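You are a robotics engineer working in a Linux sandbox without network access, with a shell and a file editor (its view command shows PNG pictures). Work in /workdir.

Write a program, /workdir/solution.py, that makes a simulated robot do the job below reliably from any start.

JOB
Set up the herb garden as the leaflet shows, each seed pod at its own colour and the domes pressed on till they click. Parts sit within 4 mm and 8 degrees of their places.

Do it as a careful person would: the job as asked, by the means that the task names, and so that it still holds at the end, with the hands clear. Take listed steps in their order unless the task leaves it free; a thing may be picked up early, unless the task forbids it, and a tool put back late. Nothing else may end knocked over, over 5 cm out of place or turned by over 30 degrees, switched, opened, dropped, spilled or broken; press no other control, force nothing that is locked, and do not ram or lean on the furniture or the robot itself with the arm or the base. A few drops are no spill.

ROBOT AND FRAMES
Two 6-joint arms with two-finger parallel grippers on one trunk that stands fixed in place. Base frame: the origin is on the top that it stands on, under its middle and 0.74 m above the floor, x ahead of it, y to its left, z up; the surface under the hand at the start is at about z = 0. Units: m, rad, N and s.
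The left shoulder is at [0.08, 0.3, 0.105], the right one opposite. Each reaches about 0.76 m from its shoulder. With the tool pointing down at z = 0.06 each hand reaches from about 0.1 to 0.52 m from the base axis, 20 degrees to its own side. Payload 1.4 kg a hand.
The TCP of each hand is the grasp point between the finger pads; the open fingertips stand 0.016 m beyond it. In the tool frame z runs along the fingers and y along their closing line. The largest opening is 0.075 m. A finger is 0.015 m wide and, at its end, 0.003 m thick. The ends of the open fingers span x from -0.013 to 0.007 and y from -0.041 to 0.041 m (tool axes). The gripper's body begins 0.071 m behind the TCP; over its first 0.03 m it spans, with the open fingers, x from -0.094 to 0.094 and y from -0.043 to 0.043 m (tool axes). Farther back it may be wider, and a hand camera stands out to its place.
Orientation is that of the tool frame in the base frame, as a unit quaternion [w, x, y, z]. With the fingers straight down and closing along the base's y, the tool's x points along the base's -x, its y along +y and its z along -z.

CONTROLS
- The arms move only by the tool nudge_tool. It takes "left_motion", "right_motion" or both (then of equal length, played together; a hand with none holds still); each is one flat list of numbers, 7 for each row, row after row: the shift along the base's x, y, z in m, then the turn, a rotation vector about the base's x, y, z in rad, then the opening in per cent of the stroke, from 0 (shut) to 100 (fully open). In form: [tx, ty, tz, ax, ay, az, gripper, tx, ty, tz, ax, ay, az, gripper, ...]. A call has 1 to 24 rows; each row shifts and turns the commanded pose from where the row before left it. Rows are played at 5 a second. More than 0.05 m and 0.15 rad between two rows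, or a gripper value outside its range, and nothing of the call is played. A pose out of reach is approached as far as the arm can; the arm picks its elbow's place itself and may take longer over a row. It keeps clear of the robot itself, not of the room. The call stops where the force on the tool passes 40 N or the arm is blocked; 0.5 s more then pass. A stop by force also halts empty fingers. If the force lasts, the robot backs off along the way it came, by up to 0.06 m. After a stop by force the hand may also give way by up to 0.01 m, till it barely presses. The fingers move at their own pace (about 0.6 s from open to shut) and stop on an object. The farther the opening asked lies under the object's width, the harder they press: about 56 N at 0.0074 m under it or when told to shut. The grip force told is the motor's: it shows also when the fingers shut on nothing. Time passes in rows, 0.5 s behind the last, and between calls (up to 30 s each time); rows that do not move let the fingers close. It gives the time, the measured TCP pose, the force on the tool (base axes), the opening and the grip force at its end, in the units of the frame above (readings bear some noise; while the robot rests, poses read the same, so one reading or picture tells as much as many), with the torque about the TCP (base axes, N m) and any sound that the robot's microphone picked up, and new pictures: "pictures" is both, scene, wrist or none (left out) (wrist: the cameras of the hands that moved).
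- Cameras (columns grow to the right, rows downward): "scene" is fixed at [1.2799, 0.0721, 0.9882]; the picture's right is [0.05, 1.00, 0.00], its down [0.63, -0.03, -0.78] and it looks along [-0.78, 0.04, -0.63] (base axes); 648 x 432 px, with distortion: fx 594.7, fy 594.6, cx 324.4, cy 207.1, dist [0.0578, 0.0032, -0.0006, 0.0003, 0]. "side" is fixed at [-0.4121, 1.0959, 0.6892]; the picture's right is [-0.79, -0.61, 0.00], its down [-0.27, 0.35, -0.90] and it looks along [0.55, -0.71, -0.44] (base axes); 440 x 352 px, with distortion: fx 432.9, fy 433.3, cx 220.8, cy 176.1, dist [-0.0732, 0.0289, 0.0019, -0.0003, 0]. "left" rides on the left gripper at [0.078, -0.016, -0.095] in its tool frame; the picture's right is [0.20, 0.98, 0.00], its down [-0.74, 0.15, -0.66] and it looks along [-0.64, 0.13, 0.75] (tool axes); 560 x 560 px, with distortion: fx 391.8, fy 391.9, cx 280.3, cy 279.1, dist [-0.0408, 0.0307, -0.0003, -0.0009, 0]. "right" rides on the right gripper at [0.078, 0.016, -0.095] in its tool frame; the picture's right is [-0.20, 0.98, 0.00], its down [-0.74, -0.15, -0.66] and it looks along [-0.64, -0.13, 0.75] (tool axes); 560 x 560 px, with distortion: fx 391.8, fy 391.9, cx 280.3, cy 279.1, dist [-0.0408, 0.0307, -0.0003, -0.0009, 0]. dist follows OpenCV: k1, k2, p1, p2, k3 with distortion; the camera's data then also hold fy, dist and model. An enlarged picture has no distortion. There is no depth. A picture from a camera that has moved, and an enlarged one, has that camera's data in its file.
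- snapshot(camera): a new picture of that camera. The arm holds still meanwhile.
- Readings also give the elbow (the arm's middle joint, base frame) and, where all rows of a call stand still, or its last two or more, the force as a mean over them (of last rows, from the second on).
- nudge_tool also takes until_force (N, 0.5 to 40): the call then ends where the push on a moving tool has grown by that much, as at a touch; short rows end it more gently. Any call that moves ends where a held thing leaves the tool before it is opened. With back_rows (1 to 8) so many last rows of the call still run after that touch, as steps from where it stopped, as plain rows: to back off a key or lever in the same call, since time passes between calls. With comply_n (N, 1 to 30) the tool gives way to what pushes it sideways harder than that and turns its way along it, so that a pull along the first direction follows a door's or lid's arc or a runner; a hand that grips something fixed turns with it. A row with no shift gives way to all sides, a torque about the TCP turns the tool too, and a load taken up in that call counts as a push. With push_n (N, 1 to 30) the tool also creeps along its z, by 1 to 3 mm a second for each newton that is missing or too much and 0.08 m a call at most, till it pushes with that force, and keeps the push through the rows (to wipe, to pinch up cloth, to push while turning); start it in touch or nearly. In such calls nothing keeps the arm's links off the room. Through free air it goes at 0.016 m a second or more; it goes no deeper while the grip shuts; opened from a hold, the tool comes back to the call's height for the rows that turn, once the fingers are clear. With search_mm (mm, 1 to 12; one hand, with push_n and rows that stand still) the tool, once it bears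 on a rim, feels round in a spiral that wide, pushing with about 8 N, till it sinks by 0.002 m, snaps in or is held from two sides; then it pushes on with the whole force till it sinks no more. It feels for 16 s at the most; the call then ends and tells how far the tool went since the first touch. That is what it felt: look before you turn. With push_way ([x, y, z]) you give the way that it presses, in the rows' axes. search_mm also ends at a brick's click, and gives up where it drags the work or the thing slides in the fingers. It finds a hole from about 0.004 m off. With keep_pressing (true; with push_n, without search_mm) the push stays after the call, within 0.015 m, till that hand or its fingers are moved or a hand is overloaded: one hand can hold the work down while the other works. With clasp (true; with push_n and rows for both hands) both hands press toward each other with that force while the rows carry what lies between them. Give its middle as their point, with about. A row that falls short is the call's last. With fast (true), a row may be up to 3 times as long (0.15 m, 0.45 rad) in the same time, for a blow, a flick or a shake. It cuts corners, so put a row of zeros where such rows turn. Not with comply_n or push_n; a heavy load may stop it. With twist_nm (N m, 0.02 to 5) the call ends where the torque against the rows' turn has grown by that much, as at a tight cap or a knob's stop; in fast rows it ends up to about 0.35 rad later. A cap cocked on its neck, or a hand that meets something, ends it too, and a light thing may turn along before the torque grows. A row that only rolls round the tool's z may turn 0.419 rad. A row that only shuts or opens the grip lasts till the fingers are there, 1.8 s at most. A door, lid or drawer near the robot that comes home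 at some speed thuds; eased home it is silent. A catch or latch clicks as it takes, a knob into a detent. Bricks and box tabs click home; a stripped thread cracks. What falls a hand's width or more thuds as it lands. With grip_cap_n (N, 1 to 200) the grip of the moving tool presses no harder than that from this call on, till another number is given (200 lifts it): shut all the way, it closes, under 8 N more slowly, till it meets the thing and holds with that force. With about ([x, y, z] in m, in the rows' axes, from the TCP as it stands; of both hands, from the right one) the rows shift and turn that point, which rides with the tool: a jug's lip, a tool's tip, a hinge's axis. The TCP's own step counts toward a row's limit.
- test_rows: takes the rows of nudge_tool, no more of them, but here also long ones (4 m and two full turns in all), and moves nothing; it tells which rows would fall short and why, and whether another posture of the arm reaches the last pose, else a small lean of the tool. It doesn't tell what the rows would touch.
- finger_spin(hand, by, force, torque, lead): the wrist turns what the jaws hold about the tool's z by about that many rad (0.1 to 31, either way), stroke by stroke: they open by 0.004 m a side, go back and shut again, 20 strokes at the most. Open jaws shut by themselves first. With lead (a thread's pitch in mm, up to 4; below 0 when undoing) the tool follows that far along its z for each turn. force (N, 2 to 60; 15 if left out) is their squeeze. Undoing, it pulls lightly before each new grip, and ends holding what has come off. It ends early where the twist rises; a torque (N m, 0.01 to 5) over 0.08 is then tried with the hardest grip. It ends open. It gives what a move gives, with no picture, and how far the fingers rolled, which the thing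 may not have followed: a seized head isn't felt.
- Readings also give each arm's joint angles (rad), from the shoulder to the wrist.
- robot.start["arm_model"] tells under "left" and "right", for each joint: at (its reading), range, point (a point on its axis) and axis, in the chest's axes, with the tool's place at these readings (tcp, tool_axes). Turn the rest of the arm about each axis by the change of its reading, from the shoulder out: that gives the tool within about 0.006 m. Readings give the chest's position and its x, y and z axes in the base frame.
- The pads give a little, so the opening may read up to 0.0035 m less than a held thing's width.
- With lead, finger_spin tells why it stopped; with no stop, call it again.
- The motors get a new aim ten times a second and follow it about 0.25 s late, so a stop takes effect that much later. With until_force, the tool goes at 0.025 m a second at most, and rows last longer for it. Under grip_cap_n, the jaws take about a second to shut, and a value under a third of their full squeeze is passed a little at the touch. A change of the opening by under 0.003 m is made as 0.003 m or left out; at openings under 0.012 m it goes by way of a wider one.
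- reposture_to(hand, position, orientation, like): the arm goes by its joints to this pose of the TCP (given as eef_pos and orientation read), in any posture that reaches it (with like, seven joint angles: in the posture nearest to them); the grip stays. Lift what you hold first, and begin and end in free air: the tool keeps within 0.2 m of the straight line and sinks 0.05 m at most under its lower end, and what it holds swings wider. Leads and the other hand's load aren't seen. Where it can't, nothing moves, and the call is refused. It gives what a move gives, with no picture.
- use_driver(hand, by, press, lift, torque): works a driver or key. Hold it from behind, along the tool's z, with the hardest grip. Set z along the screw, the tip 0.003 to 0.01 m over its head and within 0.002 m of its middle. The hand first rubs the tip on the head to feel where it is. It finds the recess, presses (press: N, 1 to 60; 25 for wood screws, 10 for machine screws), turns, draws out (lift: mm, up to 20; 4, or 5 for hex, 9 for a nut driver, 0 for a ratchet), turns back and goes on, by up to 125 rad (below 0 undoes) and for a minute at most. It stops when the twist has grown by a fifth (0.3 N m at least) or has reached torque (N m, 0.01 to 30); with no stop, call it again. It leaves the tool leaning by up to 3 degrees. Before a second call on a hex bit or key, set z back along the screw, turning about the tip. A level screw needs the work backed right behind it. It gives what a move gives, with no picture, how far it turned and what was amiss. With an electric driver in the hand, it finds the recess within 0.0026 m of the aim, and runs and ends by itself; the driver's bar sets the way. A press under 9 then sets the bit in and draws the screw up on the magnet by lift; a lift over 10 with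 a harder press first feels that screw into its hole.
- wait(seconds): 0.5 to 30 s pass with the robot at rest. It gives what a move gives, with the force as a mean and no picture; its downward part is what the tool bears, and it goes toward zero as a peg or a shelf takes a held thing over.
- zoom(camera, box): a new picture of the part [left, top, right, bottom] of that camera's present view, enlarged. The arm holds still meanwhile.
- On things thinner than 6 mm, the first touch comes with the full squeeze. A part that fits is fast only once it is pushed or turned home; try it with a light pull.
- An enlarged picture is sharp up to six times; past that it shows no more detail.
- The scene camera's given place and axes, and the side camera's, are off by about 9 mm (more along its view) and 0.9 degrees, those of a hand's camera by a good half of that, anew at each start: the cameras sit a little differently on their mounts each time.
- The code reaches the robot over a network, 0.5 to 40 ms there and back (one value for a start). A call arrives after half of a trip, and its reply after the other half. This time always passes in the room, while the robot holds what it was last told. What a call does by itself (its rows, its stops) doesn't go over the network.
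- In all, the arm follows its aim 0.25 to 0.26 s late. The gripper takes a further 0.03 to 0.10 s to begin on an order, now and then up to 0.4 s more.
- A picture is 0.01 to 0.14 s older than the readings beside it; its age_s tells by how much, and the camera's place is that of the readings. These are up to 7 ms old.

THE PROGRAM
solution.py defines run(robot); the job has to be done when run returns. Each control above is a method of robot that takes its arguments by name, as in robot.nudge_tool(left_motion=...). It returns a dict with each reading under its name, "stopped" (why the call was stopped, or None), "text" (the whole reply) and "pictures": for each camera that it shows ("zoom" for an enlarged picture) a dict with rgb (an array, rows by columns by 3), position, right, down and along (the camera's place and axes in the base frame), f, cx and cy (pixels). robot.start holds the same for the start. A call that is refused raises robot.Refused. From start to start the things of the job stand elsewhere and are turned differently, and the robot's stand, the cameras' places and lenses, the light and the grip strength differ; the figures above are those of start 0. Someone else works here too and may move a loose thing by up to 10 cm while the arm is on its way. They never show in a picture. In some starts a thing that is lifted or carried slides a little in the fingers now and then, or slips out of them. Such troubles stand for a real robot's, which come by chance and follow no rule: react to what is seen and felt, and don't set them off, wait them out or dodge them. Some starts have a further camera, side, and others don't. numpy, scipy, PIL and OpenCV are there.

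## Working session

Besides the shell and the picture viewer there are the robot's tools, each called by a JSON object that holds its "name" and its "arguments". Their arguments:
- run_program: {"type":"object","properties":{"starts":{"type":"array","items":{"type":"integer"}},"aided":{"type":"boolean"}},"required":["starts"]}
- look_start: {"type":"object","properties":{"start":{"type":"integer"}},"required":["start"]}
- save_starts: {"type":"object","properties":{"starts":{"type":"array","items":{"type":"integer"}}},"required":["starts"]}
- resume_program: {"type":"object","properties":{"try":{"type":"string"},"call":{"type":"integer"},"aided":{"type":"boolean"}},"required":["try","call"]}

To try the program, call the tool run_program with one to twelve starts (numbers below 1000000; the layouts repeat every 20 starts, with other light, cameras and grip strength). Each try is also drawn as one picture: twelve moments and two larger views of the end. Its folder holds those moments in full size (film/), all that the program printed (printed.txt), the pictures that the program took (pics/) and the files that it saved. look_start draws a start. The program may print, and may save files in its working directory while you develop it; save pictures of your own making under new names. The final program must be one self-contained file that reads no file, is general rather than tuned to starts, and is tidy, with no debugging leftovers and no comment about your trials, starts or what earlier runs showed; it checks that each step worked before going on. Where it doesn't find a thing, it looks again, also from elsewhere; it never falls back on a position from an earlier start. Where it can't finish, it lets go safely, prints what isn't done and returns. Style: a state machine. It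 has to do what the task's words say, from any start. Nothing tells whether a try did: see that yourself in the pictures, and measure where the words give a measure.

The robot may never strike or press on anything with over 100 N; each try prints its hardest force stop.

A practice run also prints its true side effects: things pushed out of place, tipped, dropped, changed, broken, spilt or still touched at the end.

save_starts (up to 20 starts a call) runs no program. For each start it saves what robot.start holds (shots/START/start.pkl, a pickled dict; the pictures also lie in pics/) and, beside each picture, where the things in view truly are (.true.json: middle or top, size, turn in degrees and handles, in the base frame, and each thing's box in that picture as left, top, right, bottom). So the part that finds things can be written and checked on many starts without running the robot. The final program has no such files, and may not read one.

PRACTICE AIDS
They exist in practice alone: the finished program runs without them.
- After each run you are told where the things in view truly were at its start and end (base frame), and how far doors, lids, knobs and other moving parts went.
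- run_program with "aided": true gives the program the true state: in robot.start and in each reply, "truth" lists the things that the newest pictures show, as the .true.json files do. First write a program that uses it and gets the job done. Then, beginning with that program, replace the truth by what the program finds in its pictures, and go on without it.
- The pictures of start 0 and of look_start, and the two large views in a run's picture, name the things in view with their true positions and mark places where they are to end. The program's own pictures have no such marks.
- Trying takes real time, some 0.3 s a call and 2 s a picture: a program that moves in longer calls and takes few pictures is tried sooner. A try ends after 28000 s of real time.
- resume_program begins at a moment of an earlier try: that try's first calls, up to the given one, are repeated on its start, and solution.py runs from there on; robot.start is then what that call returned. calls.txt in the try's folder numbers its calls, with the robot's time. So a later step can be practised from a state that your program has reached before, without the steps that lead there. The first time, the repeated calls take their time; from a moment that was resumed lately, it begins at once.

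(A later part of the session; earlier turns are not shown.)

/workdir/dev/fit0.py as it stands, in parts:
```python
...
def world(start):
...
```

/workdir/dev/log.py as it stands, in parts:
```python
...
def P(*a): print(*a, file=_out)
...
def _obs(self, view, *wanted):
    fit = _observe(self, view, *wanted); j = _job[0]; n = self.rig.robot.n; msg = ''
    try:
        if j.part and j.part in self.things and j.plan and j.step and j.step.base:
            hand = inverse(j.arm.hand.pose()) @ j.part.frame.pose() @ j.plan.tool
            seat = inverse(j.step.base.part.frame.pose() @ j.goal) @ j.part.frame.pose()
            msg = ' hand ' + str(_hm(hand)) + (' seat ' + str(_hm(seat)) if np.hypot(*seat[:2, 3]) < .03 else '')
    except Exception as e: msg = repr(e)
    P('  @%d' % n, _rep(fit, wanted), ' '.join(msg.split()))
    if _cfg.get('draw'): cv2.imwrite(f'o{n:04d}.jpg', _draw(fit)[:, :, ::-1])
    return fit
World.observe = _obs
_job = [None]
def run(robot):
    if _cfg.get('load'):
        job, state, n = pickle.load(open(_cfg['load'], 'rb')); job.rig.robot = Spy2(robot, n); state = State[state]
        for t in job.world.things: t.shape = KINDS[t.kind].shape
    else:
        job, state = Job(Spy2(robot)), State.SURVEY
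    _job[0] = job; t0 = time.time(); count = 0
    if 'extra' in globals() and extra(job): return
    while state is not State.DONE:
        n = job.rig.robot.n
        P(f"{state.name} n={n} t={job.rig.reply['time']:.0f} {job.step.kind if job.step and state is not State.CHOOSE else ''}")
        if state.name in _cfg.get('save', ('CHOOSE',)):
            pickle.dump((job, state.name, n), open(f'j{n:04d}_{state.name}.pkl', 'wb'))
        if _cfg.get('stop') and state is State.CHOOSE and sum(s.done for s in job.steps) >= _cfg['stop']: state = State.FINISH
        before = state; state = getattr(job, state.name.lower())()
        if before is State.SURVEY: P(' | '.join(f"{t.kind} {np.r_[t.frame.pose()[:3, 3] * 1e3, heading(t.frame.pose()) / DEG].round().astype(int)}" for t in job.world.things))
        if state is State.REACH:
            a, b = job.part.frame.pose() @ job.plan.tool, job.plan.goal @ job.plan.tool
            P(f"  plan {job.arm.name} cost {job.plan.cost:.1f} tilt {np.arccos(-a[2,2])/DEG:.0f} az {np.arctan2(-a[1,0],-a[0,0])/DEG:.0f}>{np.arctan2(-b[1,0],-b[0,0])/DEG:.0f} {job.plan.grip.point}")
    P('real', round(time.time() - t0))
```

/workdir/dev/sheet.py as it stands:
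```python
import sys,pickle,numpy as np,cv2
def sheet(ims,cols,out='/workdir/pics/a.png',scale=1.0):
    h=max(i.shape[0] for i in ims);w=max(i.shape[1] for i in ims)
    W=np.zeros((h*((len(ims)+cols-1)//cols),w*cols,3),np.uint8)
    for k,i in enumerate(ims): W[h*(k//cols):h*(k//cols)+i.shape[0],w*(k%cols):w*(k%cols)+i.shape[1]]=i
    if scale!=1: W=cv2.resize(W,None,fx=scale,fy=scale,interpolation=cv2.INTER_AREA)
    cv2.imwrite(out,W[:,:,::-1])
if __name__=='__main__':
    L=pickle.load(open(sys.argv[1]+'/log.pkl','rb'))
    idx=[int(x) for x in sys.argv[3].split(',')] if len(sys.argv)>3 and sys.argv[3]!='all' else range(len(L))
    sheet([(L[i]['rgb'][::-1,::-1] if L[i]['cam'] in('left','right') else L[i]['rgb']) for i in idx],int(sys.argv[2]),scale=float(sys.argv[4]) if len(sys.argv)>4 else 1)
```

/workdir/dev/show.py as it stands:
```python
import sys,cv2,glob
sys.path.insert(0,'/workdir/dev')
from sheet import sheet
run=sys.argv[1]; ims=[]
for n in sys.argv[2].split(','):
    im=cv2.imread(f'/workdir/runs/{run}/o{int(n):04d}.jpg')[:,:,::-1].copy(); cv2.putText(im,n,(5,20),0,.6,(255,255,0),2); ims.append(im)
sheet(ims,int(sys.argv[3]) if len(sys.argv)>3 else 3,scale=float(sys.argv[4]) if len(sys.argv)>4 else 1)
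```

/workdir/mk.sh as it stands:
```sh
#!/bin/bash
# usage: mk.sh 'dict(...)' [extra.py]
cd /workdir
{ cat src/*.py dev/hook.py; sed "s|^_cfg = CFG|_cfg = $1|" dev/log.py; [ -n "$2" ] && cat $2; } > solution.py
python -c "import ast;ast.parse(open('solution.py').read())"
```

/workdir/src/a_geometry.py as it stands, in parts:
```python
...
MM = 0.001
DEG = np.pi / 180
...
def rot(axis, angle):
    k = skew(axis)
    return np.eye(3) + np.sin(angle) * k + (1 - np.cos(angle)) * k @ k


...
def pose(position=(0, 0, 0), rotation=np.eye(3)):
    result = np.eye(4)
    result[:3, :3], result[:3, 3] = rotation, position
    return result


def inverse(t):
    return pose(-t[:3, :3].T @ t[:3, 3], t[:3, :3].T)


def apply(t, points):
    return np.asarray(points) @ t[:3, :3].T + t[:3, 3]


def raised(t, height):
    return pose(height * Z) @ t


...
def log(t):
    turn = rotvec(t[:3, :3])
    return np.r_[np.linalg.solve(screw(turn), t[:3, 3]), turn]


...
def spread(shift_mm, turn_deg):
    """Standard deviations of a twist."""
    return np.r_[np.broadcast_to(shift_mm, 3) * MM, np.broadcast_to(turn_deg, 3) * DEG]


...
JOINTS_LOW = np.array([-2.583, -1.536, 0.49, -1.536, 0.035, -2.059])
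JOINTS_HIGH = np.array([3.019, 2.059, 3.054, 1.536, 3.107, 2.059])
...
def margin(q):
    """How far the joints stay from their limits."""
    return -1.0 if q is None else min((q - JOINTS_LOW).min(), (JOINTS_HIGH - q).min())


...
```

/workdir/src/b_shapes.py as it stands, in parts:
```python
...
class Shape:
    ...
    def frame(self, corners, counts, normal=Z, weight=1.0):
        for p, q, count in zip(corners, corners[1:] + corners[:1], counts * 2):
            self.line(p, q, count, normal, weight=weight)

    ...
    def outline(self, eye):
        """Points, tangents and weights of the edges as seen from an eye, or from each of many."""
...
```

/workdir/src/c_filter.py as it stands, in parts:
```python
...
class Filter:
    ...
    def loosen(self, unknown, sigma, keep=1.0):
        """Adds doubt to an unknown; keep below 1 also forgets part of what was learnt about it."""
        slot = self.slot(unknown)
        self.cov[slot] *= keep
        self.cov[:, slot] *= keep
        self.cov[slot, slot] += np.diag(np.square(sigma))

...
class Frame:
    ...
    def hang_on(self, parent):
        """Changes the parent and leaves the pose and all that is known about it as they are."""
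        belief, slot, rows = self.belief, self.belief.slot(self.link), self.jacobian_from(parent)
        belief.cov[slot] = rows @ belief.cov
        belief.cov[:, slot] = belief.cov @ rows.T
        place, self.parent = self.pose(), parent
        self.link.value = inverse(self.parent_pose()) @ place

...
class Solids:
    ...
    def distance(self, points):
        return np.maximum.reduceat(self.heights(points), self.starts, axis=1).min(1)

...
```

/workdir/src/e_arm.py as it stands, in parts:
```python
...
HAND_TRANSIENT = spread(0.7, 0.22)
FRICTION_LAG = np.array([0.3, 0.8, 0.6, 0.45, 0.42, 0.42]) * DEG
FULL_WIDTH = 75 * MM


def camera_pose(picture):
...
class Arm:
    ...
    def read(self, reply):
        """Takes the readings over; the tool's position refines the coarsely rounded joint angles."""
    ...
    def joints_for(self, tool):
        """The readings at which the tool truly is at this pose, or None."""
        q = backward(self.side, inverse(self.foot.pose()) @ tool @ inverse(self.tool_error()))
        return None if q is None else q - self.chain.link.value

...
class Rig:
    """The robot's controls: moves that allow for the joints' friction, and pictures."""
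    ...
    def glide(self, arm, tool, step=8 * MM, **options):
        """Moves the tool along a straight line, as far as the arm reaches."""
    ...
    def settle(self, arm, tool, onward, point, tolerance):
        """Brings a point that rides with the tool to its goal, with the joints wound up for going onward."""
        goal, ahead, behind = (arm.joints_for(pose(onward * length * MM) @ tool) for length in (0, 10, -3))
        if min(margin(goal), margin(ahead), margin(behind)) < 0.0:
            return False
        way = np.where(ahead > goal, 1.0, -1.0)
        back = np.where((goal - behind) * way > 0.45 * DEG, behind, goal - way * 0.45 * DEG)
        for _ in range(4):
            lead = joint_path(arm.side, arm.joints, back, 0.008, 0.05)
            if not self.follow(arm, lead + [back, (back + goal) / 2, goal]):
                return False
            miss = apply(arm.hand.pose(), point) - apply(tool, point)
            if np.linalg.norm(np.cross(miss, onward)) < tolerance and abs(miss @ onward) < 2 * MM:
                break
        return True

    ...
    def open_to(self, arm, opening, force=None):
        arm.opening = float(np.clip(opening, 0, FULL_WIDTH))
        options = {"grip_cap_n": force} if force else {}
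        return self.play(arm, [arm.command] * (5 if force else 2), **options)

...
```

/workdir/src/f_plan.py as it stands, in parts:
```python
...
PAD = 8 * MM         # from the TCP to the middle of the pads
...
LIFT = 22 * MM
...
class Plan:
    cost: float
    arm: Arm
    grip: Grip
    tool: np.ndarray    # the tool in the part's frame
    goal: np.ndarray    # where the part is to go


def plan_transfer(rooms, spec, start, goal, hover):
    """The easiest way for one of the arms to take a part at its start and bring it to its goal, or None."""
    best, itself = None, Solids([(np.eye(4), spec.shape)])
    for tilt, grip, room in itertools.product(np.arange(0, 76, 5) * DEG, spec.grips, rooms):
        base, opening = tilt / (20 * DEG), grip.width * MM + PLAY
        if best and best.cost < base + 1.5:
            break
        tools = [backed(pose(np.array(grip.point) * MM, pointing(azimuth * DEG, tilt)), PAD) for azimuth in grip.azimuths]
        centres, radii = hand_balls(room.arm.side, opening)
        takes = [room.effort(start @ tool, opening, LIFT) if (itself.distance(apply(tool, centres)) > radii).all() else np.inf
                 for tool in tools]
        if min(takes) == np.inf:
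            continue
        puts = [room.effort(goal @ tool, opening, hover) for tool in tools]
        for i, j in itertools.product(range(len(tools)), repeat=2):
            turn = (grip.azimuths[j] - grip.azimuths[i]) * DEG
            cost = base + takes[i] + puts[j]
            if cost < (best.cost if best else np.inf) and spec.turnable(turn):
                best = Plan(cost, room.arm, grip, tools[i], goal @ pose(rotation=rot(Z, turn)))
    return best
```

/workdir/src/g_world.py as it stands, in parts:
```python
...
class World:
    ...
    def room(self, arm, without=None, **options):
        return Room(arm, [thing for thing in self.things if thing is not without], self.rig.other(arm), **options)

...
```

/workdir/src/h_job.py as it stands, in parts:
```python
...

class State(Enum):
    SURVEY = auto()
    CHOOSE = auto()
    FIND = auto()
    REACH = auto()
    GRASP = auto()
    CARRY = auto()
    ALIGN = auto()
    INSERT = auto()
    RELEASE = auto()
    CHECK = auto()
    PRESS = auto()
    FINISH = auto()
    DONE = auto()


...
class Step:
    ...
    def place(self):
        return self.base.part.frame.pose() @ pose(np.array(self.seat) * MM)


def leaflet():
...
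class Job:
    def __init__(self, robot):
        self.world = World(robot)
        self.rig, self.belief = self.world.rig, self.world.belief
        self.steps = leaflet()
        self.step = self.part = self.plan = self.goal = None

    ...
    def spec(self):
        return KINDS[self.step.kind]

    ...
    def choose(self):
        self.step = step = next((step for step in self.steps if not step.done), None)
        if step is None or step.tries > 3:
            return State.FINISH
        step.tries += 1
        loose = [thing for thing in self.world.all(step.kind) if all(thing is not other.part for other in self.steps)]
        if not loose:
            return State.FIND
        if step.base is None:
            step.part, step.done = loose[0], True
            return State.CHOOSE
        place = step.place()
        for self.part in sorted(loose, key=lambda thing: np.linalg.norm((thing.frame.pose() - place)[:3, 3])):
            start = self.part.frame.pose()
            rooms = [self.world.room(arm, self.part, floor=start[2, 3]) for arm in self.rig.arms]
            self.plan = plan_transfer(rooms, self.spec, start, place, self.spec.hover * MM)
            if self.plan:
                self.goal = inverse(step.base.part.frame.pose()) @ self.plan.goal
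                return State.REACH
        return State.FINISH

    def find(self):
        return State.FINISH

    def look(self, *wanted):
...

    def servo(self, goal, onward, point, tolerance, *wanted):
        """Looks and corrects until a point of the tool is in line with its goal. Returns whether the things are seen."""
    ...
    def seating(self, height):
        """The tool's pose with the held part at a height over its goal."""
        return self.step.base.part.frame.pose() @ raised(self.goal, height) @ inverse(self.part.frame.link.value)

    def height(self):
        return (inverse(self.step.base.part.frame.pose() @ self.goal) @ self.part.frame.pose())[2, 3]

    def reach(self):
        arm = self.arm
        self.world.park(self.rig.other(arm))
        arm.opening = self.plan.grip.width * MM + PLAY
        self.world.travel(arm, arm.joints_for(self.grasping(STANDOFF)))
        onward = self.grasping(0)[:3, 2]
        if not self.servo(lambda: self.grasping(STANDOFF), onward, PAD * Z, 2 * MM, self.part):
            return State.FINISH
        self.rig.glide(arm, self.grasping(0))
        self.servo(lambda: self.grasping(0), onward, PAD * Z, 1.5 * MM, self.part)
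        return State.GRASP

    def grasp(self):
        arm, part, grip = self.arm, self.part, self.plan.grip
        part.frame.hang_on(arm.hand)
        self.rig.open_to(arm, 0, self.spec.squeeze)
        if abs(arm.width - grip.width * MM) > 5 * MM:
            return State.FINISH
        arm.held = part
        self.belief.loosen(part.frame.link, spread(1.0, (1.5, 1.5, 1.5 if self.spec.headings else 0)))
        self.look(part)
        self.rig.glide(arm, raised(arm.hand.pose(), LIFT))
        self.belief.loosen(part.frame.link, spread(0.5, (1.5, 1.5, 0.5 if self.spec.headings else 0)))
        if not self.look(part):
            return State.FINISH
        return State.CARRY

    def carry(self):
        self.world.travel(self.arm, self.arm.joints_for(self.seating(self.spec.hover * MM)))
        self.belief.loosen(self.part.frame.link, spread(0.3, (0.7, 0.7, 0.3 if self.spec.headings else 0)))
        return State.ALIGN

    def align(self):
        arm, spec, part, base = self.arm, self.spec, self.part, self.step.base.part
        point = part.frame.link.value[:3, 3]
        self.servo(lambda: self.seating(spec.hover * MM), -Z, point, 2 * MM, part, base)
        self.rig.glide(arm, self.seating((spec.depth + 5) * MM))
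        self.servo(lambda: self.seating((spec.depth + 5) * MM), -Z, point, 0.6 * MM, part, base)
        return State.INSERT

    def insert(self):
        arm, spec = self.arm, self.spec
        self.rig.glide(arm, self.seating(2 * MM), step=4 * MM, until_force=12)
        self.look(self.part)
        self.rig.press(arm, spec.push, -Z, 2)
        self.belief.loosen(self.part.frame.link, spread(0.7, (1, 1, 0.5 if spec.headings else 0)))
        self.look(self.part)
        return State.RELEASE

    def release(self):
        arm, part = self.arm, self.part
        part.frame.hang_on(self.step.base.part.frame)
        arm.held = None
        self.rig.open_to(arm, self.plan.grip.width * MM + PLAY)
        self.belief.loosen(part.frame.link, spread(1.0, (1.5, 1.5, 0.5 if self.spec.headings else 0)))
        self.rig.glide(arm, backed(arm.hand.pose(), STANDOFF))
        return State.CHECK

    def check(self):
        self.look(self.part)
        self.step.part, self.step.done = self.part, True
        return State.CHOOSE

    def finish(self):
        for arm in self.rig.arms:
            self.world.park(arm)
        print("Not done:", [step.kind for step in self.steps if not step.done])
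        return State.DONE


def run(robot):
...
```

```bash
cd /workdir && python - <<'E'
def sub(f,a,b,n=1):
    s=open(f).read(); assert a in s,(f,a); open(f,'w').write(s.replace(a,b,n))
f='src/e_arm.py'
sub(f,'''        goal, ahead, behind = (arm.joints_for(pose(onward * length * MM) @ tool) for length in (0, 10, -3))
        if min(margin(goal), margin(ahead), margin(behind)) < 0.0:
            return False
        way = np.where(ahead > goal, 1.0, -1.0)
        back = np.where((goal - behind) * way > 0.45 * DEG, behind, goal - way * 0.45 * DEG)
''','''        goal, ahead = (arm.joints_for(pose(onward * length) @ tool) for length in (0, WIND_UP))
        if min(margin(goal), margin(ahead)) < 0:
            return False
        back = goal - np.where(ahead > goal, 1, -1) * np.maximum(np.abs(ahead - goal), 0.45 * DEG)
        back = np.clip(back, JOINTS_LOW + 0.01, JOINTS_HIGH - 0.01)
''')
sub(f,"lead + [back, (back + goal) / 2, goal]","lead + [back, (back + goal) / 2, goal, goal]")
sub(f,"FULL_WIDTH = 75 * MM\n","FULL_WIDTH = 75 * MM\nWIND_UP = 10 * MM\n")
sub(f,"[0.3, 0.8, 0.6, 0.45, 0.42, 0.42]","[0.3, 0.9, 0.5, 0.4, 0.42, 0.42]")

f='src/f_plan.py'
sub(f,'''    goal: np.ndarray    # where the part is to go
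''','''    goal: np.ndarray    # where the part is to go
    hover: float
''')
sub(f,"goal @ pose(rotation=rot(Z, turn)))","goal @ pose(rotation=rot(Z, turn)), hover)")
s=open(f).read()
s+='''def plan_staging(rooms, spec, start, goal, hover, spots):
    """The first leg of a way by one of some flat spots, where the part is set down turned and taken anew, or None."""
    best, middle = None, apply(start, np.array(spec.grips[0].point) * MM)
    lowest = apply(start, spec.shape.outline(X)[0])[:, 2].min()
    for spot, turn in itertools.product(spots, np.arange(-180, 180, 30) * DEG):
        stage = pose(spot) @ pose(rotation=rot(Z, turn)) @ pose(-np.r_[middle[:2], lowest]) @ start
        if rooms[0].solids.distance(apply(stage, spec.shape.outline(X)[0])).min() < 8 * MM:
            continue
        second = plan_transfer(rooms, spec, stage, goal, hover)
        first = second and plan_transfer(rooms, spec, start, stage, LIFT)
        if first and (best is None or first.cost + second.cost + abs(turn) < best[0]):
            best = first.cost + second.cost + abs(turn), first
    return best and best[1]


'''
open(f,'w').write(s)

f='src/h_job.py'
s=open(f).read()
a=s.index('        place = step.place()'); b=s.index('    def find(self)')
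s=s[:a]+'''        place, hover = step.place(), self.spec.hover * MM
        loose.sort(key=lambda thing: np.linalg.norm((thing.frame.pose() - place)[:3, 3]))
        for self.base, self.part in itertools.product((step.base.part, None), loose):
            start = self.part.frame.pose()
            rooms = [self.world.room(arm, self.part, floor=start[2, 3]) for arm in self.rig.arms]
            if self.base:
                self.plan = plan_transfer(rooms, self.spec, start, place, hover)
            else:
                here = apply(start, np.array(self.spec.grips[0].point) * MM * [1, 1, 0])
                self.plan = plan_staging(rooms, self.spec, start, place, hover, [here] if self.spec.flat else self.spots[-4:-2])
            if self.plan:
                self.goal = inverse(self.base_pose()) @ self.plan.goal
                return State.REACH
        return State.FINISH

    def base_pose(self):
        return self.base.frame.pose() if self.base else np.eye(4)

'''+s[b:]
s=s.replace('self.step = self.part = self.plan = self.goal = None','self.step = self.part = self.base = self.plan = self.goal = None\n        self.spots = []')
s=s.replace('return self.step.base.part.frame.pose() @ raised(self.goal','return self.base_pose() @ raised(self.goal').replace('(inverse(self.step.base.part.frame.pose() @ self.goal)','(inverse(self.base_pose() @ self.goal)')
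s=s.replace('self.seating(self.spec.hover * MM)','self.seating(self.plan.hover)').replace('self.seating(spec.hover * MM)','self.seating(self.plan.hover)')
s=s.replace('''        arm, spec, part, base = self.arm, self.spec, self.part, self.step.base.part
''','''        arm, part = self.arm, self.part
        wanted, entry = ((part, self.base), (self.spec.depth + 5) * MM) if self.base else ((part,), 6 * MM)
''').replace('2 * MM, part, base)','2.5 * MM, *wanted)').replace('0.6 * MM, part, base)','0.9 * MM, *wanted)').replace('(spec.depth + 5) * MM))','entry))').replace('self.seating((spec.depth + 5) * MM)','self.seating(entry)')
s=s.replace('part.frame.hang_on(self.step.base.part.frame)','part.frame.hang_on(self.base and self.base.frame)')
s=s.replace('''        part.frame.hang_on(arm.hand)
''','''        if self.spec.flat:
            self.spots.append(part.frame.pose()[:3, 3])
        part.frame.hang_on(arm.hand)
''')
s=s.replace('''        self.look(self.part)
        self.step.part, self.step.done = self.part, True
        return State.CHOOSE
''','''        self.look(self.part)
        if not self.base:
            return State.CHOOSE
        self.step.part, self.step.done = self.part, True
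        return State.PRESS if self.step.kind in ("dome", "green pod", "post", "lamp") else State.CHOOSE

    def press(self):
        arm, part = self.arm, self.part
        top = Z * part.shape.outline(X)[0][:, 2].max()
        rotation = arm.hand.pose()[:3, :3]

        def over(height):
            return pose(apply(part.frame.pose(), top) + height * Z, rotation) @ pose(-FINGERTIP)

        self.rig.glide(arm, raised(arm.hand.pose(), max((over(12 * MM) - arm.hand.pose())[2, 3], 0)))
        self.rig.open_to(arm, 0, 10)
        self.rig.glide(arm, over(12 * MM))
        self.servo(lambda: over(8 * MM), -Z, FINGERTIP, 1.5 * MM, part)
        self.rig.glide(arm, over(1 * MM))
        for force in (6, 12, 20, 28):
            self.rig.press(arm, force, -Z, 2)
            self.belief.loosen(part.frame.link, spread((0.3, 0.3, 2), 1))
            self.look(part)
        self.rig.glide(arm, raised(arm.hand.pose(), 30 * MM))
        self.look(part)
        return State.CHOOSE
''')
s=s.replace('class State(Enum)','FINGERTIP = np.array([4.5, 0, 16.9]) * MM\n\n\nclass State(Enum)')
s=s.replace("onward, PAD * Z, 2 * MM, self.part)","onward, PAD * Z, 3 * MM, self.part)").replace("onward, PAD * Z, 1.5 * MM, self.part)","onward, PAD * Z, 2.2 * MM, self.part)")
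open(f,'w').write(s)
sub('dev/log.py',"inverse(j.step.base.part.frame.pose() @ j.goal)","inverse(j.base_pose() @ j.goal)")
sub('dev/log.py',"        for t in job.world.things: t.shape","        job.__dict__.setdefault('spots', []); job.__dict__.setdefault('base', job.step and job.step.base and job.step.base.part)\n        for a, b in zip(job.steps, leaflet()): a.seat = b.seat\n        for t in job.world.things: t.shape")
sub('dev/log.py',"_job = [None]","""_settle = Rig.settle
def _set(self, arm, tool, onward, point, tolerance):
    F = Rig.follow; ms = []
    def f(s, *a, **k):
        r = F(s, *a, **k); ms.append(np.linalg.norm(np.cross(apply(arm.hand.pose(), point) - apply(tool, point), onward)) * 1e3); return r
    Rig.follow = f
    try: r = _settle(self, arm, tool, onward, point, tolerance)
    finally: Rig.follow = F
    P('   settle', r, np.array(ms)); return r
Rig.settle = _set
_job = [None]""")
E
./mk.sh "dict(draw=1,save=('CHOOSE','INSERT','PRESS'),stop=14,load='/workdir/runs/011_start1/j0183_CHOOSE.pkl')"
```

```text
(no output)
```

{"name": "resume_program", "arguments": {"try": "011_start1", "call": 183}}

```text
start 1: the program ran to its end; ended at 470 s after 119 calls; force stops 0; side effects: none; picture: runs/013_start1/film.png
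truly, at the start (base frame, m): herb garden tank middle [0.324, 0.176, 0.053], turned -89.0 degrees; water pump middle [0.463, -0.06, 0.043], turned -90.0 degrees; growing deck middle [0.318, 0.411, 0.03], turned 1.0 degrees; water gauge middle [0.463, -0.15, 0.039], turned -90.0 degrees; net pot middle [0.385, -0.042, 0.033], turned -90.0 degrees; basil seed pod middle [0.309, -0.166, 0.036], turned -90.0 degrees; net pot middle [0.385, -0.104, 0.033], turned -90.0 degrees; thyme seed pod middle [0.309, -0.042, 0.036], turned -90.0 degrees; net pot middle [0.385, -0.166, 0.033], turned -90.0 degrees; dill seed pod middle [0.309, -0.228, 0.036], turned -90.0 degrees; net pot middle [0.385, -0.228, 0.033], turned -90.0 degrees; chive seed pod middle [0.309, -0.104, 0.036], turned -90.0 degrees; lamp post middle [0.463, -0.228, 0.077], turned -90.0 degrees; grow lamp middle [0.316, 0.545, 0.033], turned -179.0 degrees; pod dome middle [0.235, -0.042, 0.037], turned -90.0 degrees; pod dome middle [0.235, -0.104, 0.037], turned -90.0 degrees
truly, at the end (base frame, m): herb garden tank middle [0.354, 0.114, 0.053], turned -82.0 degrees; water pump middle [0.358, 0.178, 0.036], turned -82.0 degrees; growing deck middle [0.341, 0.112, 0.08], turned -82.0 degrees; water gauge middle [0.384, 0.032, 0.057], turned -69.0 degrees; net pot middle [0.312, 0.204, 0.059], turned -71.0 degrees; basil seed pod middle [0.324, -0.19, 0.036], turned -79.0 degrees; net pot middle [0.321, 0.143, 0.059], turned -45.0 degrees; thyme seed pod middle [0.313, -0.062, 0.036], turned -89.0 degrees; net pot middle [0.337, 0.024, 0.088], turned -146.0 degrees; dill seed pod middle [0.316, -0.248, 0.036], turned -88.0 degrees; net pot middle [0.331, 0.077, 0.059], turned -143.0 degrees; chive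 seed pod middle [0.314, -0.124, 0.036], turned -89.0 degrees; lamp post middle [0.47, -0.245, 0.077], turned -89.0 degrees; grow lamp middle [0.316, 0.545, 0.033], turned -179.0 degrees; pod dome middle [0.24, -0.061, 0.037], turned -90.0 degrees; pod dome middle [0.24, -0.123, 0.037], turned -90.0 degrees
Not done: ['green pod', 'purple pod', 'yellow pod', 'pink pod', 'dome', 'dome', 'dome', 'dome', 'post', 'lamp']
```

```bash
cd /workdir; cat runs/013_start1/log.txt | sed "s/  */ /g; s/'push_way': \[[^]]*\]//; s/ hand \[[^]]*\] seat/ seat/" | grep -v -e ^CARRY -e ^RELEASE -e ^GRASP -e ^CHECK -e ^CHOOSE| cut -c1-220
```

```text
 plan left cost 3.5 tilt 25 az -44>-15 (0, 0, 57)
REACH n=183 t=291 pot
 @185 pot:64/9 hand [-1.6 1.6 36. -0.3 0. 0.2]
 settle True [3.1 1.9]
 @188 pot:63/9 hand [-2.1 2.7 40.6 -0.4 -0.2 -0.3]
 settle True [2.4 1. ]
 @191 pot:63/9 hand [-0.1 1.3 40.9 -0.1 -0. 0. ]
 @193 pot:56/9 hand [-2.9 -1.8 -3.8 0.3 -1.2 0.1]
 settle True [6.6 0.6]
 @196 pot:58/9 hand [ 0.8 0.2 -0.5 0.1 -0.2 -0.1]
 #197 {'grip_cap_n': 7} F [ 0.7 -1.3 2.7] w 38.6 g 9.3 p [ 387.7 -106.3 71.3]
 @198 pot:56/8 hand [ 4.6 0.4 -0.6 0.4 -1.3 -0.3]
 @200 pot:65/8 hand [ 4.9 0.4 -0.9 0.4 -0.7 -0.3]
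ALIGN n=203 t=324 pot
 @204 pot:64/8 tank:76/2 deck:66/4 seat [-0.2 2.3 65.4 0.6 0.1 -0.2]
 settle True [0.8]
 @206 pot:64/8 tank:78/2 deck:65/4 seat [ 0.5 -0.1 61.7 0.3 0.3 -0.3]
 @208 pot:65/8 tank:70/2 deck:68/4 seat [ 0.1 -1.1 48.4 -0.1 0. -0.1]
 settle True [0.4]
 @210 pot:65/8 tank:73/2 deck:68/4 seat [-0.4 0. 47.4 -0.1 0. 0.1]
INSERT n=210 t=329 pot
 #211 {'until_force': 12} F [-0.6 0.8 5.3] w 38.9 g 7.3 p [300.1 203.7 94.3]
 @212 pot:64/6 tank:62/3 deck:65/3 seat [ 0.3 -1.5 0.8 0.9 0.9 0. ]
 #213 {'push_n': 4, } F [0.2 0.5 8.2] w 38.9 g 7.0 p [299.6 203.6 93.5]
 @214 pot:68/6 tank:65/3 deck:69/3 seat [ 0.1 -1.4 0.6 0.3 0.1 0. ]
 @217 pot:72/7 tank:76/4 deck:74/5 seat [-0.5 -1.6 1.1 0. -0.2 -0. ]
 plan left cost 4.0 tilt 35 az -60>-30 (0, 0, 57)
REACH n=217 t=339 pot
 @219 pot:59/9 hand [-3.3 1.8 34.7 0.4 -0.6 0.1]
 settle True [2.1]
 @221 pot:57/9 hand [ 2.3 -0.5 38.9 0.2 0.6 -0.2]
 @223 pot:55/9 hand [-0.3 0.4 -1.9 -0.2 -0.3 -0.3]
 #224 {'grip_cap_n': 7} F [-4. 6.9 0.6] w 44.2 g 7.6 p [ 380.7 -166.2 70.1]
 @225 pot:51/9 hand [-1.5 -0.4 -1.3 -0.7 0.1 0.1]
 @227 pot:55/9 hand [-2.9 0.4 -0.7 -0.1 1. -0.3]
ALIGN n=229 t=359 pot
 @230 pot:60/9 tank:71/3 deck:57/4 seat [-3.5 2.4 68.9 0.6 0.1 -0.1]
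 settle True [4.1 0.8]
 @233 pot:63/9 tank:70/3 deck:58/4 seat [ 0.5 0.1 60.4 -0.1 -0.2 0.2]
 @235 pot:62/9 tank:70/3 deck:60/4 seat [-0.4 -1.1 48.5 -0.1 -0. -0.4]
 settle True [0.7 0.8 1. 1.3]
 @240 pot:63/9 tank:70/3 deck:61/4 seat [-1.1 -0.5 48.5 0.1 -0. -0.2]
 settle True [1. 1.1 0.4]
 @244 pot:63/9 tank:71/3 deck:61/4 seat [-0.3 -0.1 47.9 -0. -0.2 -0.2]
INSERT n=244 t=377 pot
 #245 {'until_force': 12} stopped in row 5 (left hand): the held thing left the tool; the commanded pose is now the measured one stopped in row 5 (left hand): the held thing left the tool; the commanded pose is now the m
 @246 tank:60/3 deck:64/4 !pot:13/6 seat [ 0.4 -1.3 25.5 0.5 -0.1 0. ]
 #247 {'push_n': 4, } F [0.1 0.4 2.7] w 0.0 g 29.9 p [291.8 143.5 90.2]
 @248 pot:52/5 tank:67/4 deck:66/3 seat [ 1.4 -1.8 0.3 -0.3 0.5 0. ]
 @251 tank:66/4 deck:56/4 !pot:17/6 seat [ 1.5 -1.8 0.2 -0.3 0.5 0. ]
 plan left cost 4.8 tilt 45 az -45>-44 (0, 0, 57)
REACH n=251 t=391 pot
 @253 pot:32/7 hand [-23.2 -12.5 35.7 -0.7 2.2 1.3]
 settle False []
 @254 pot:34/7 hand [-23.4 -12.5 36. -0.6 2.2 1.2]
 settle False []
 @255 pot:46/7 hand [-23.7 -14.2 38.2 1.3 -1.1 -0.8]
 settle True [4.7 2.6 3.4 4.3]
 @261 pot:31/9 hand [-7.8 5.7 7. 0.3 6.1 -0.4]
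 settle False []
 @262 pot:34/9 hand [-8.2 6. 8.8 0.8 9. -0.9]
 settle False []
 @263 pot:35/9 hand [-8.2 6. 8.8 0.9 9. -1. ]
 settle False []
 #264 {'grip_cap_n': 7} F [-4.5 7.8 0.5] w 44.2 g 6.9 p [ 380.1 -241.7 69.4]
 @265 pot:33/8 hand [-13.1 -9.1 4.5 -4.1 7.5 4.8]
 @267 pot:50/8 hand [-15.1 -3.3 6.5 -5.3 7. 6.2]
ALIGN n=270 t=420 pot
 @271 pot:56/8 deck:39/3 seat [-19.9 -2.7 45.8 3.6 -4.1 -2.9]
 settle True [1.6]
 @273 pot:51/8 deck:52/2 !tank:4/1 seat [-7.4 3. 61.1 -1.1 3.8 -2.7]
 settle True [1.]
 @275 pot:50/8 deck:54/2 !tank:5/1 seat [ 1.1 -0.1 60.1 -0.1 0.2 0.2]
 @277 pot:50/8 deck:54/2 !tank:10/1 seat [-0.5 0.9 52. -0.7 -0.1 -0.2]
 settle True [2.6 1.9 0.5]
 @281 pot:50/8 deck:47/3 !tank:24/1 seat [ 0.1 0.2 47.9 -0.3 0.2 0.1]
INSERT n=281 t=433 pot
 #282 {'until_force': 12} stopped in row 12 (left hand): the held thing left the tool; the commanded pose is now the measured one stopped in row 12 (left hand): the held thing left the tool; the commanded pose is now the
 @283 deck:32/3 !pot:13/4 !tank:23/1 seat [-3.3 3.2 3.5 0.8 0.8 -0. ]
 #284 {'push_n': 4, } F [-3.1 2.1 6.9] w 0.0 g 5.2 p [301.7 91.2 88.5]
 @285 pot:33/4 deck:43/2 !tank:22/2 seat [-10.6 -1.9 -0.8 -0.7 1.3 -1.6]
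 @288 pot:33/5 !tank:5/3 !deck:27/3 seat [-11.2 0.6 -2.4 -1.2 1.8 -1.6]
 plan left cost 3.7 tilt 25 az -61>-7 (0, 0, 66)
REACH n=288 t=444 green pod
 @292 green:54/10 hand [-22.4 -4. 43.2 -0.4 2.4 0.6]
 settle False []
 @293 green:65/10 hand [-22.8 -3.9 44.1 -0.3 1.4 0.5]
 settle False []
 @294 green:69/10 hand [-22.9 -3.8 44.5 -0.1 1. 0.5]
 settle False []
 @296 green:73/10 hand [-8.9 -2.5 15. -0. 0.1 0.3]
 settle False []
 @297 green:75/10 hand [-8.9 -2.5 15.1 -0. -0. 0.3]
 settle False []
 @298 green:75/10 hand [-9. -2.5 15.1 -0. -0.1 0.3]
 settle False []
 #299 {'grip_cap_n': 7} F [ 1.9 -1.8 -0.1] w 0.0 g 0.2 p [ 306.6 -170.9 84. ]
FINISH n=299 t=458 green pod
Not done: ['green pod', 'purple pod', 'yellow pod', 'pink pod', 'dome', 'dome', 'dome', 'dome', 'post', 'lamp']
real 399
```

```bash
cd /workdir && python dev/show.py 013_start1 196,198,223,225,244,246,253,263,271 3 0.8
```

```text
(no output)
```

View /workdir/pics/a.png

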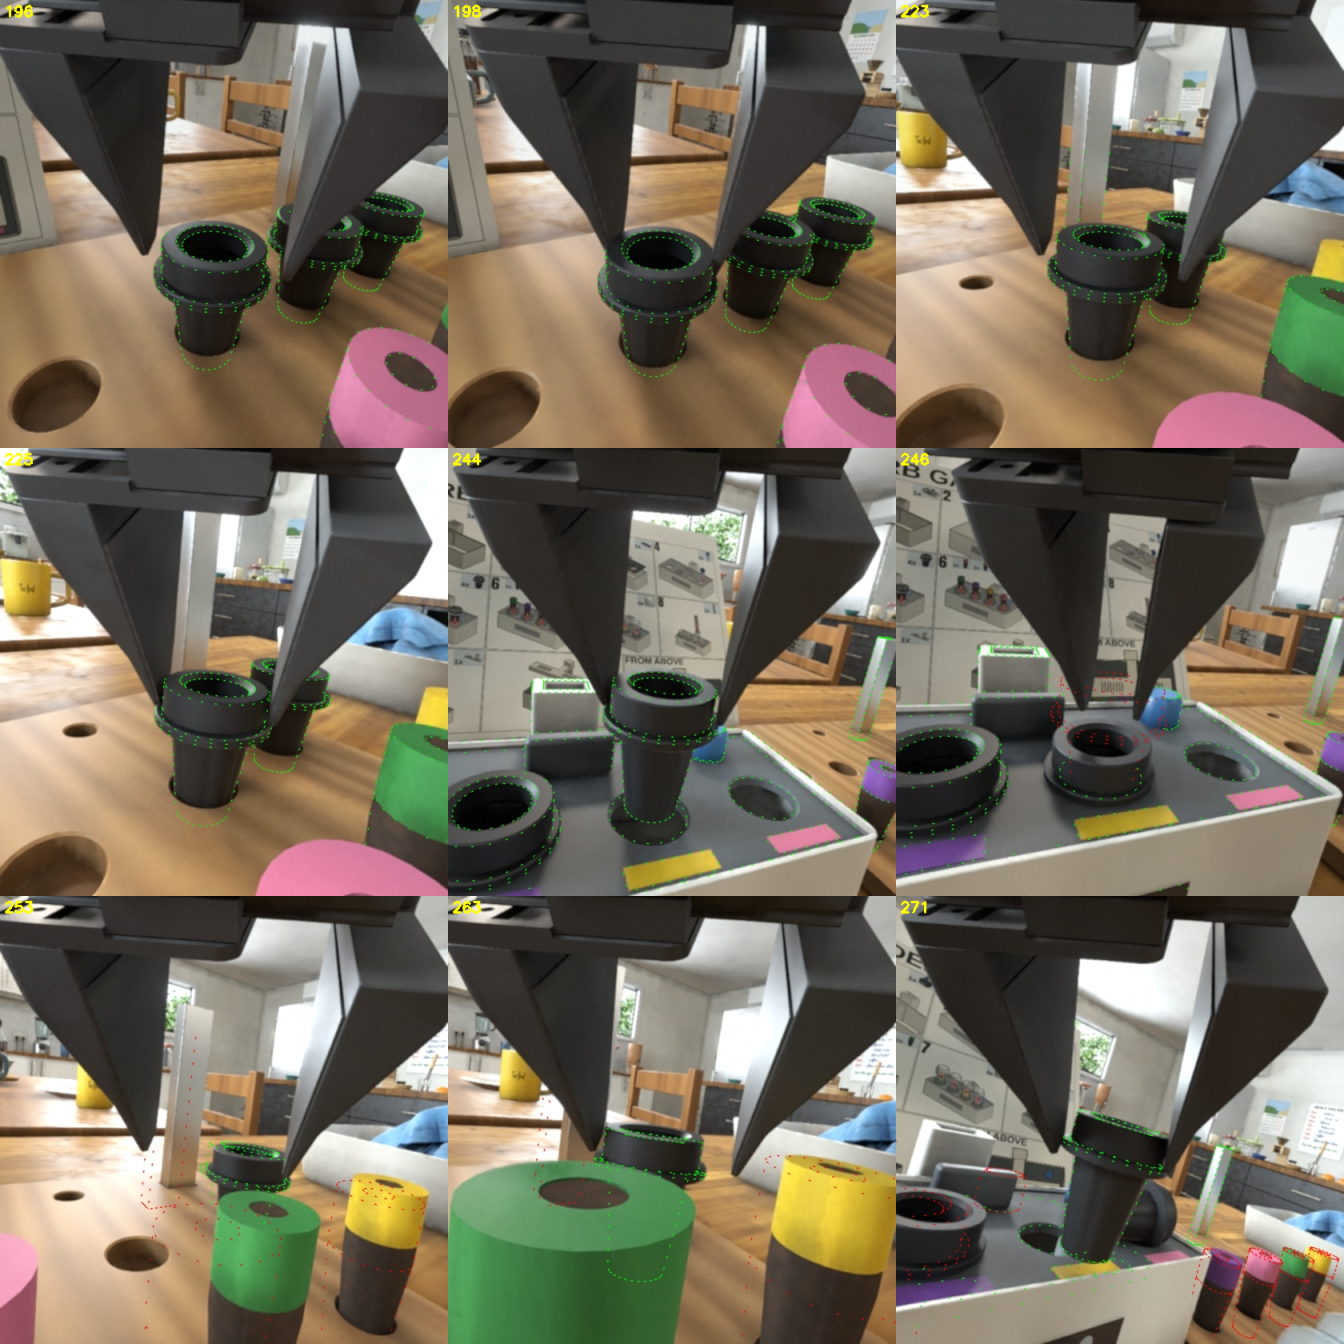

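View /workdir/runs/013_start1/film.png

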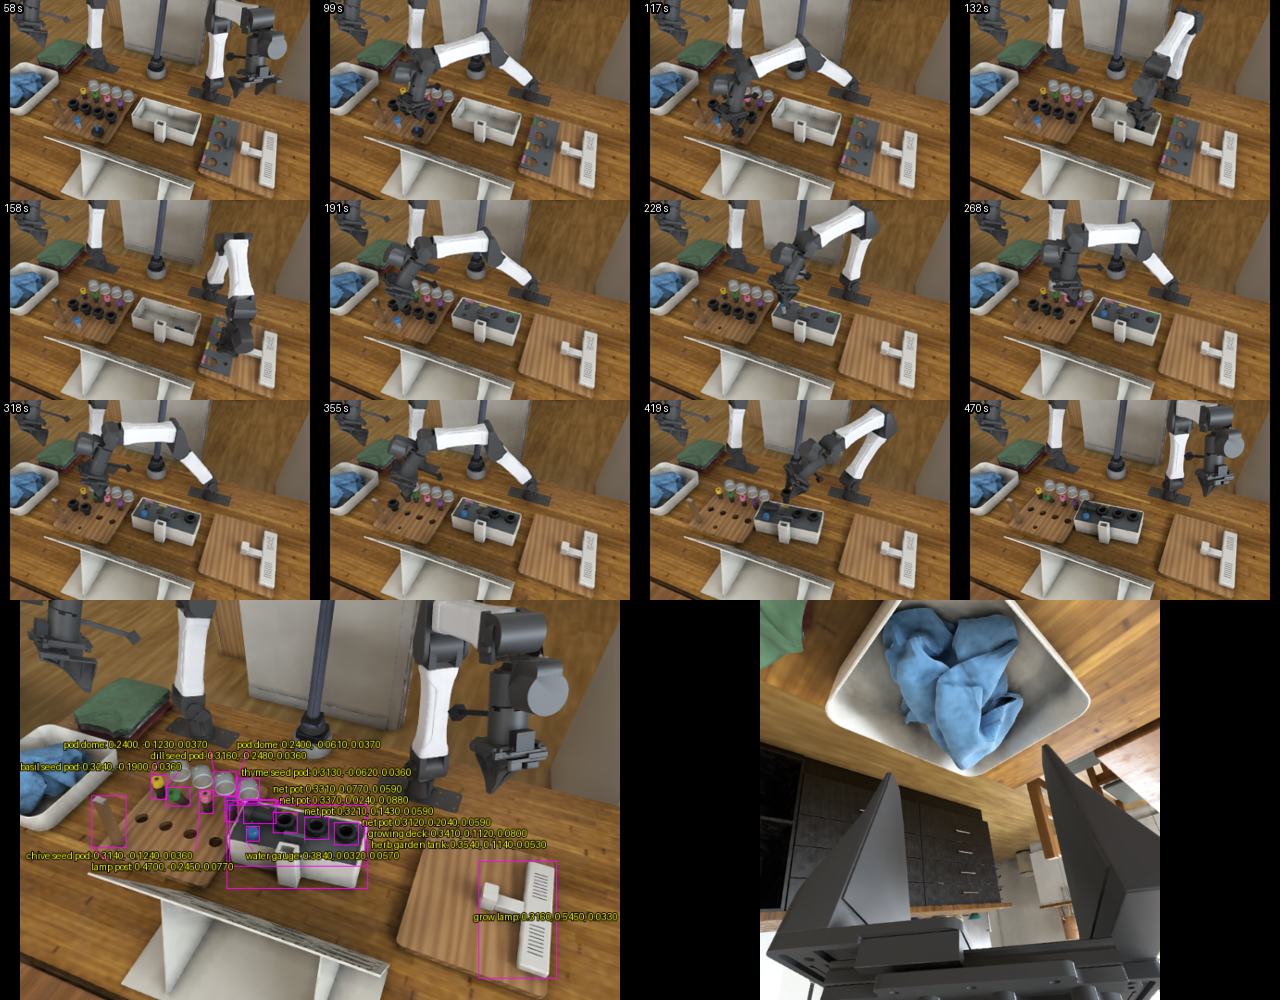

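```bash
cd /workdir && python dev/show.py 013_start1 248,251 2 0.8; grep -h "held thing" runs/013_start1/log.txt | head -1 | cut -c1-600; cat src/h_job.py | sed -n 48,110p
```

```text
   #245 {'until_force': 12} stopped in row 5 (left hand): the held thing left the tool; the commanded pose is now the measured one stopped in row 5 (left hand): the held thing left the tool; the commanded pose is now the measured one F [-2.8  2.4 -3.1] w 19.2 g 0.1 p [291.3 143.7 116.9]
    def __init__(self, robot):
        self.world = World(robot)
        self.rig, self.belief = self.world.rig, self.world.belief
        self.steps = leaflet()
        self.step = self.part = self.base = self.plan = self.goal = None
        self.spots = []

    def run(self, state=State.SURVEY):
        while state is not State.DONE:
            state = getattr(self, state.name.lower())()

    @property
    def arm(self):
        return self.plan.arm

    @property
    def spec(self):
        return KINDS[self.step.kind]

    def survey(self):
        self.world.survey()
        return State.CHOOSE

    def choose(self):
        self.step = step = next((step for step in self.steps if not step.done), None)
        if step is None or step.tries > 3:
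            return State.FINISH
        step.tries += 1
        loose = [thing for thing in self.world.all(step.kind) if all(thing is not other.part for other in self.steps)]
        if not loose:
            return State.FIND
        if step.base is None:
            step.part, step.done = loose[0], True
            return State.CHOOSE
        place, hover = step.place(), self.spec.hover * MM
        loose.sort(key=lambda thing: np.linalg.norm((thing.frame.pose() - place)[:3, 3]))
        for self.base, self.part in itertools.product((step.base.part, None), loose):
            start = self.part.frame.pose()
            rooms = [self.world.room(arm, self.part, floor=start[2, 3]) for arm in self.rig.arms]
            if self.base:
                self.plan = plan_transfer(rooms, self.spec, start, place, hover)
            else:
                here = apply(start, np.array(self.spec.grips[0].point) * MM * [1, 1, 0])
                self.plan = plan_staging(rooms, self.spec, start, place, hover, [here] if self.spec.flat else self.spots[-4:-2])
            if self.plan:
                self.goal = inverse(self.base_pose()) @ self.plan.goal
                return State.REACH
        return State.FINISH

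    def base_pose(self):
        return self.base.frame.pose() if self.base else np.eye(4)

    def find(self):
        return State.FINISH

    def look(self, *wanted):
        fit = self.world.observe(self.rig.view(self.arm.name), *wanted)
        return all(thing in fit.seen for thing in wanted)

    def servo(self, goal, onward, point, tolerance, *wanted):
        """Looks and corrects until a point of the tool is in line with its goal. Returns whether the things are seen."""
        arm = self.arm
        for _ in range(3):
```

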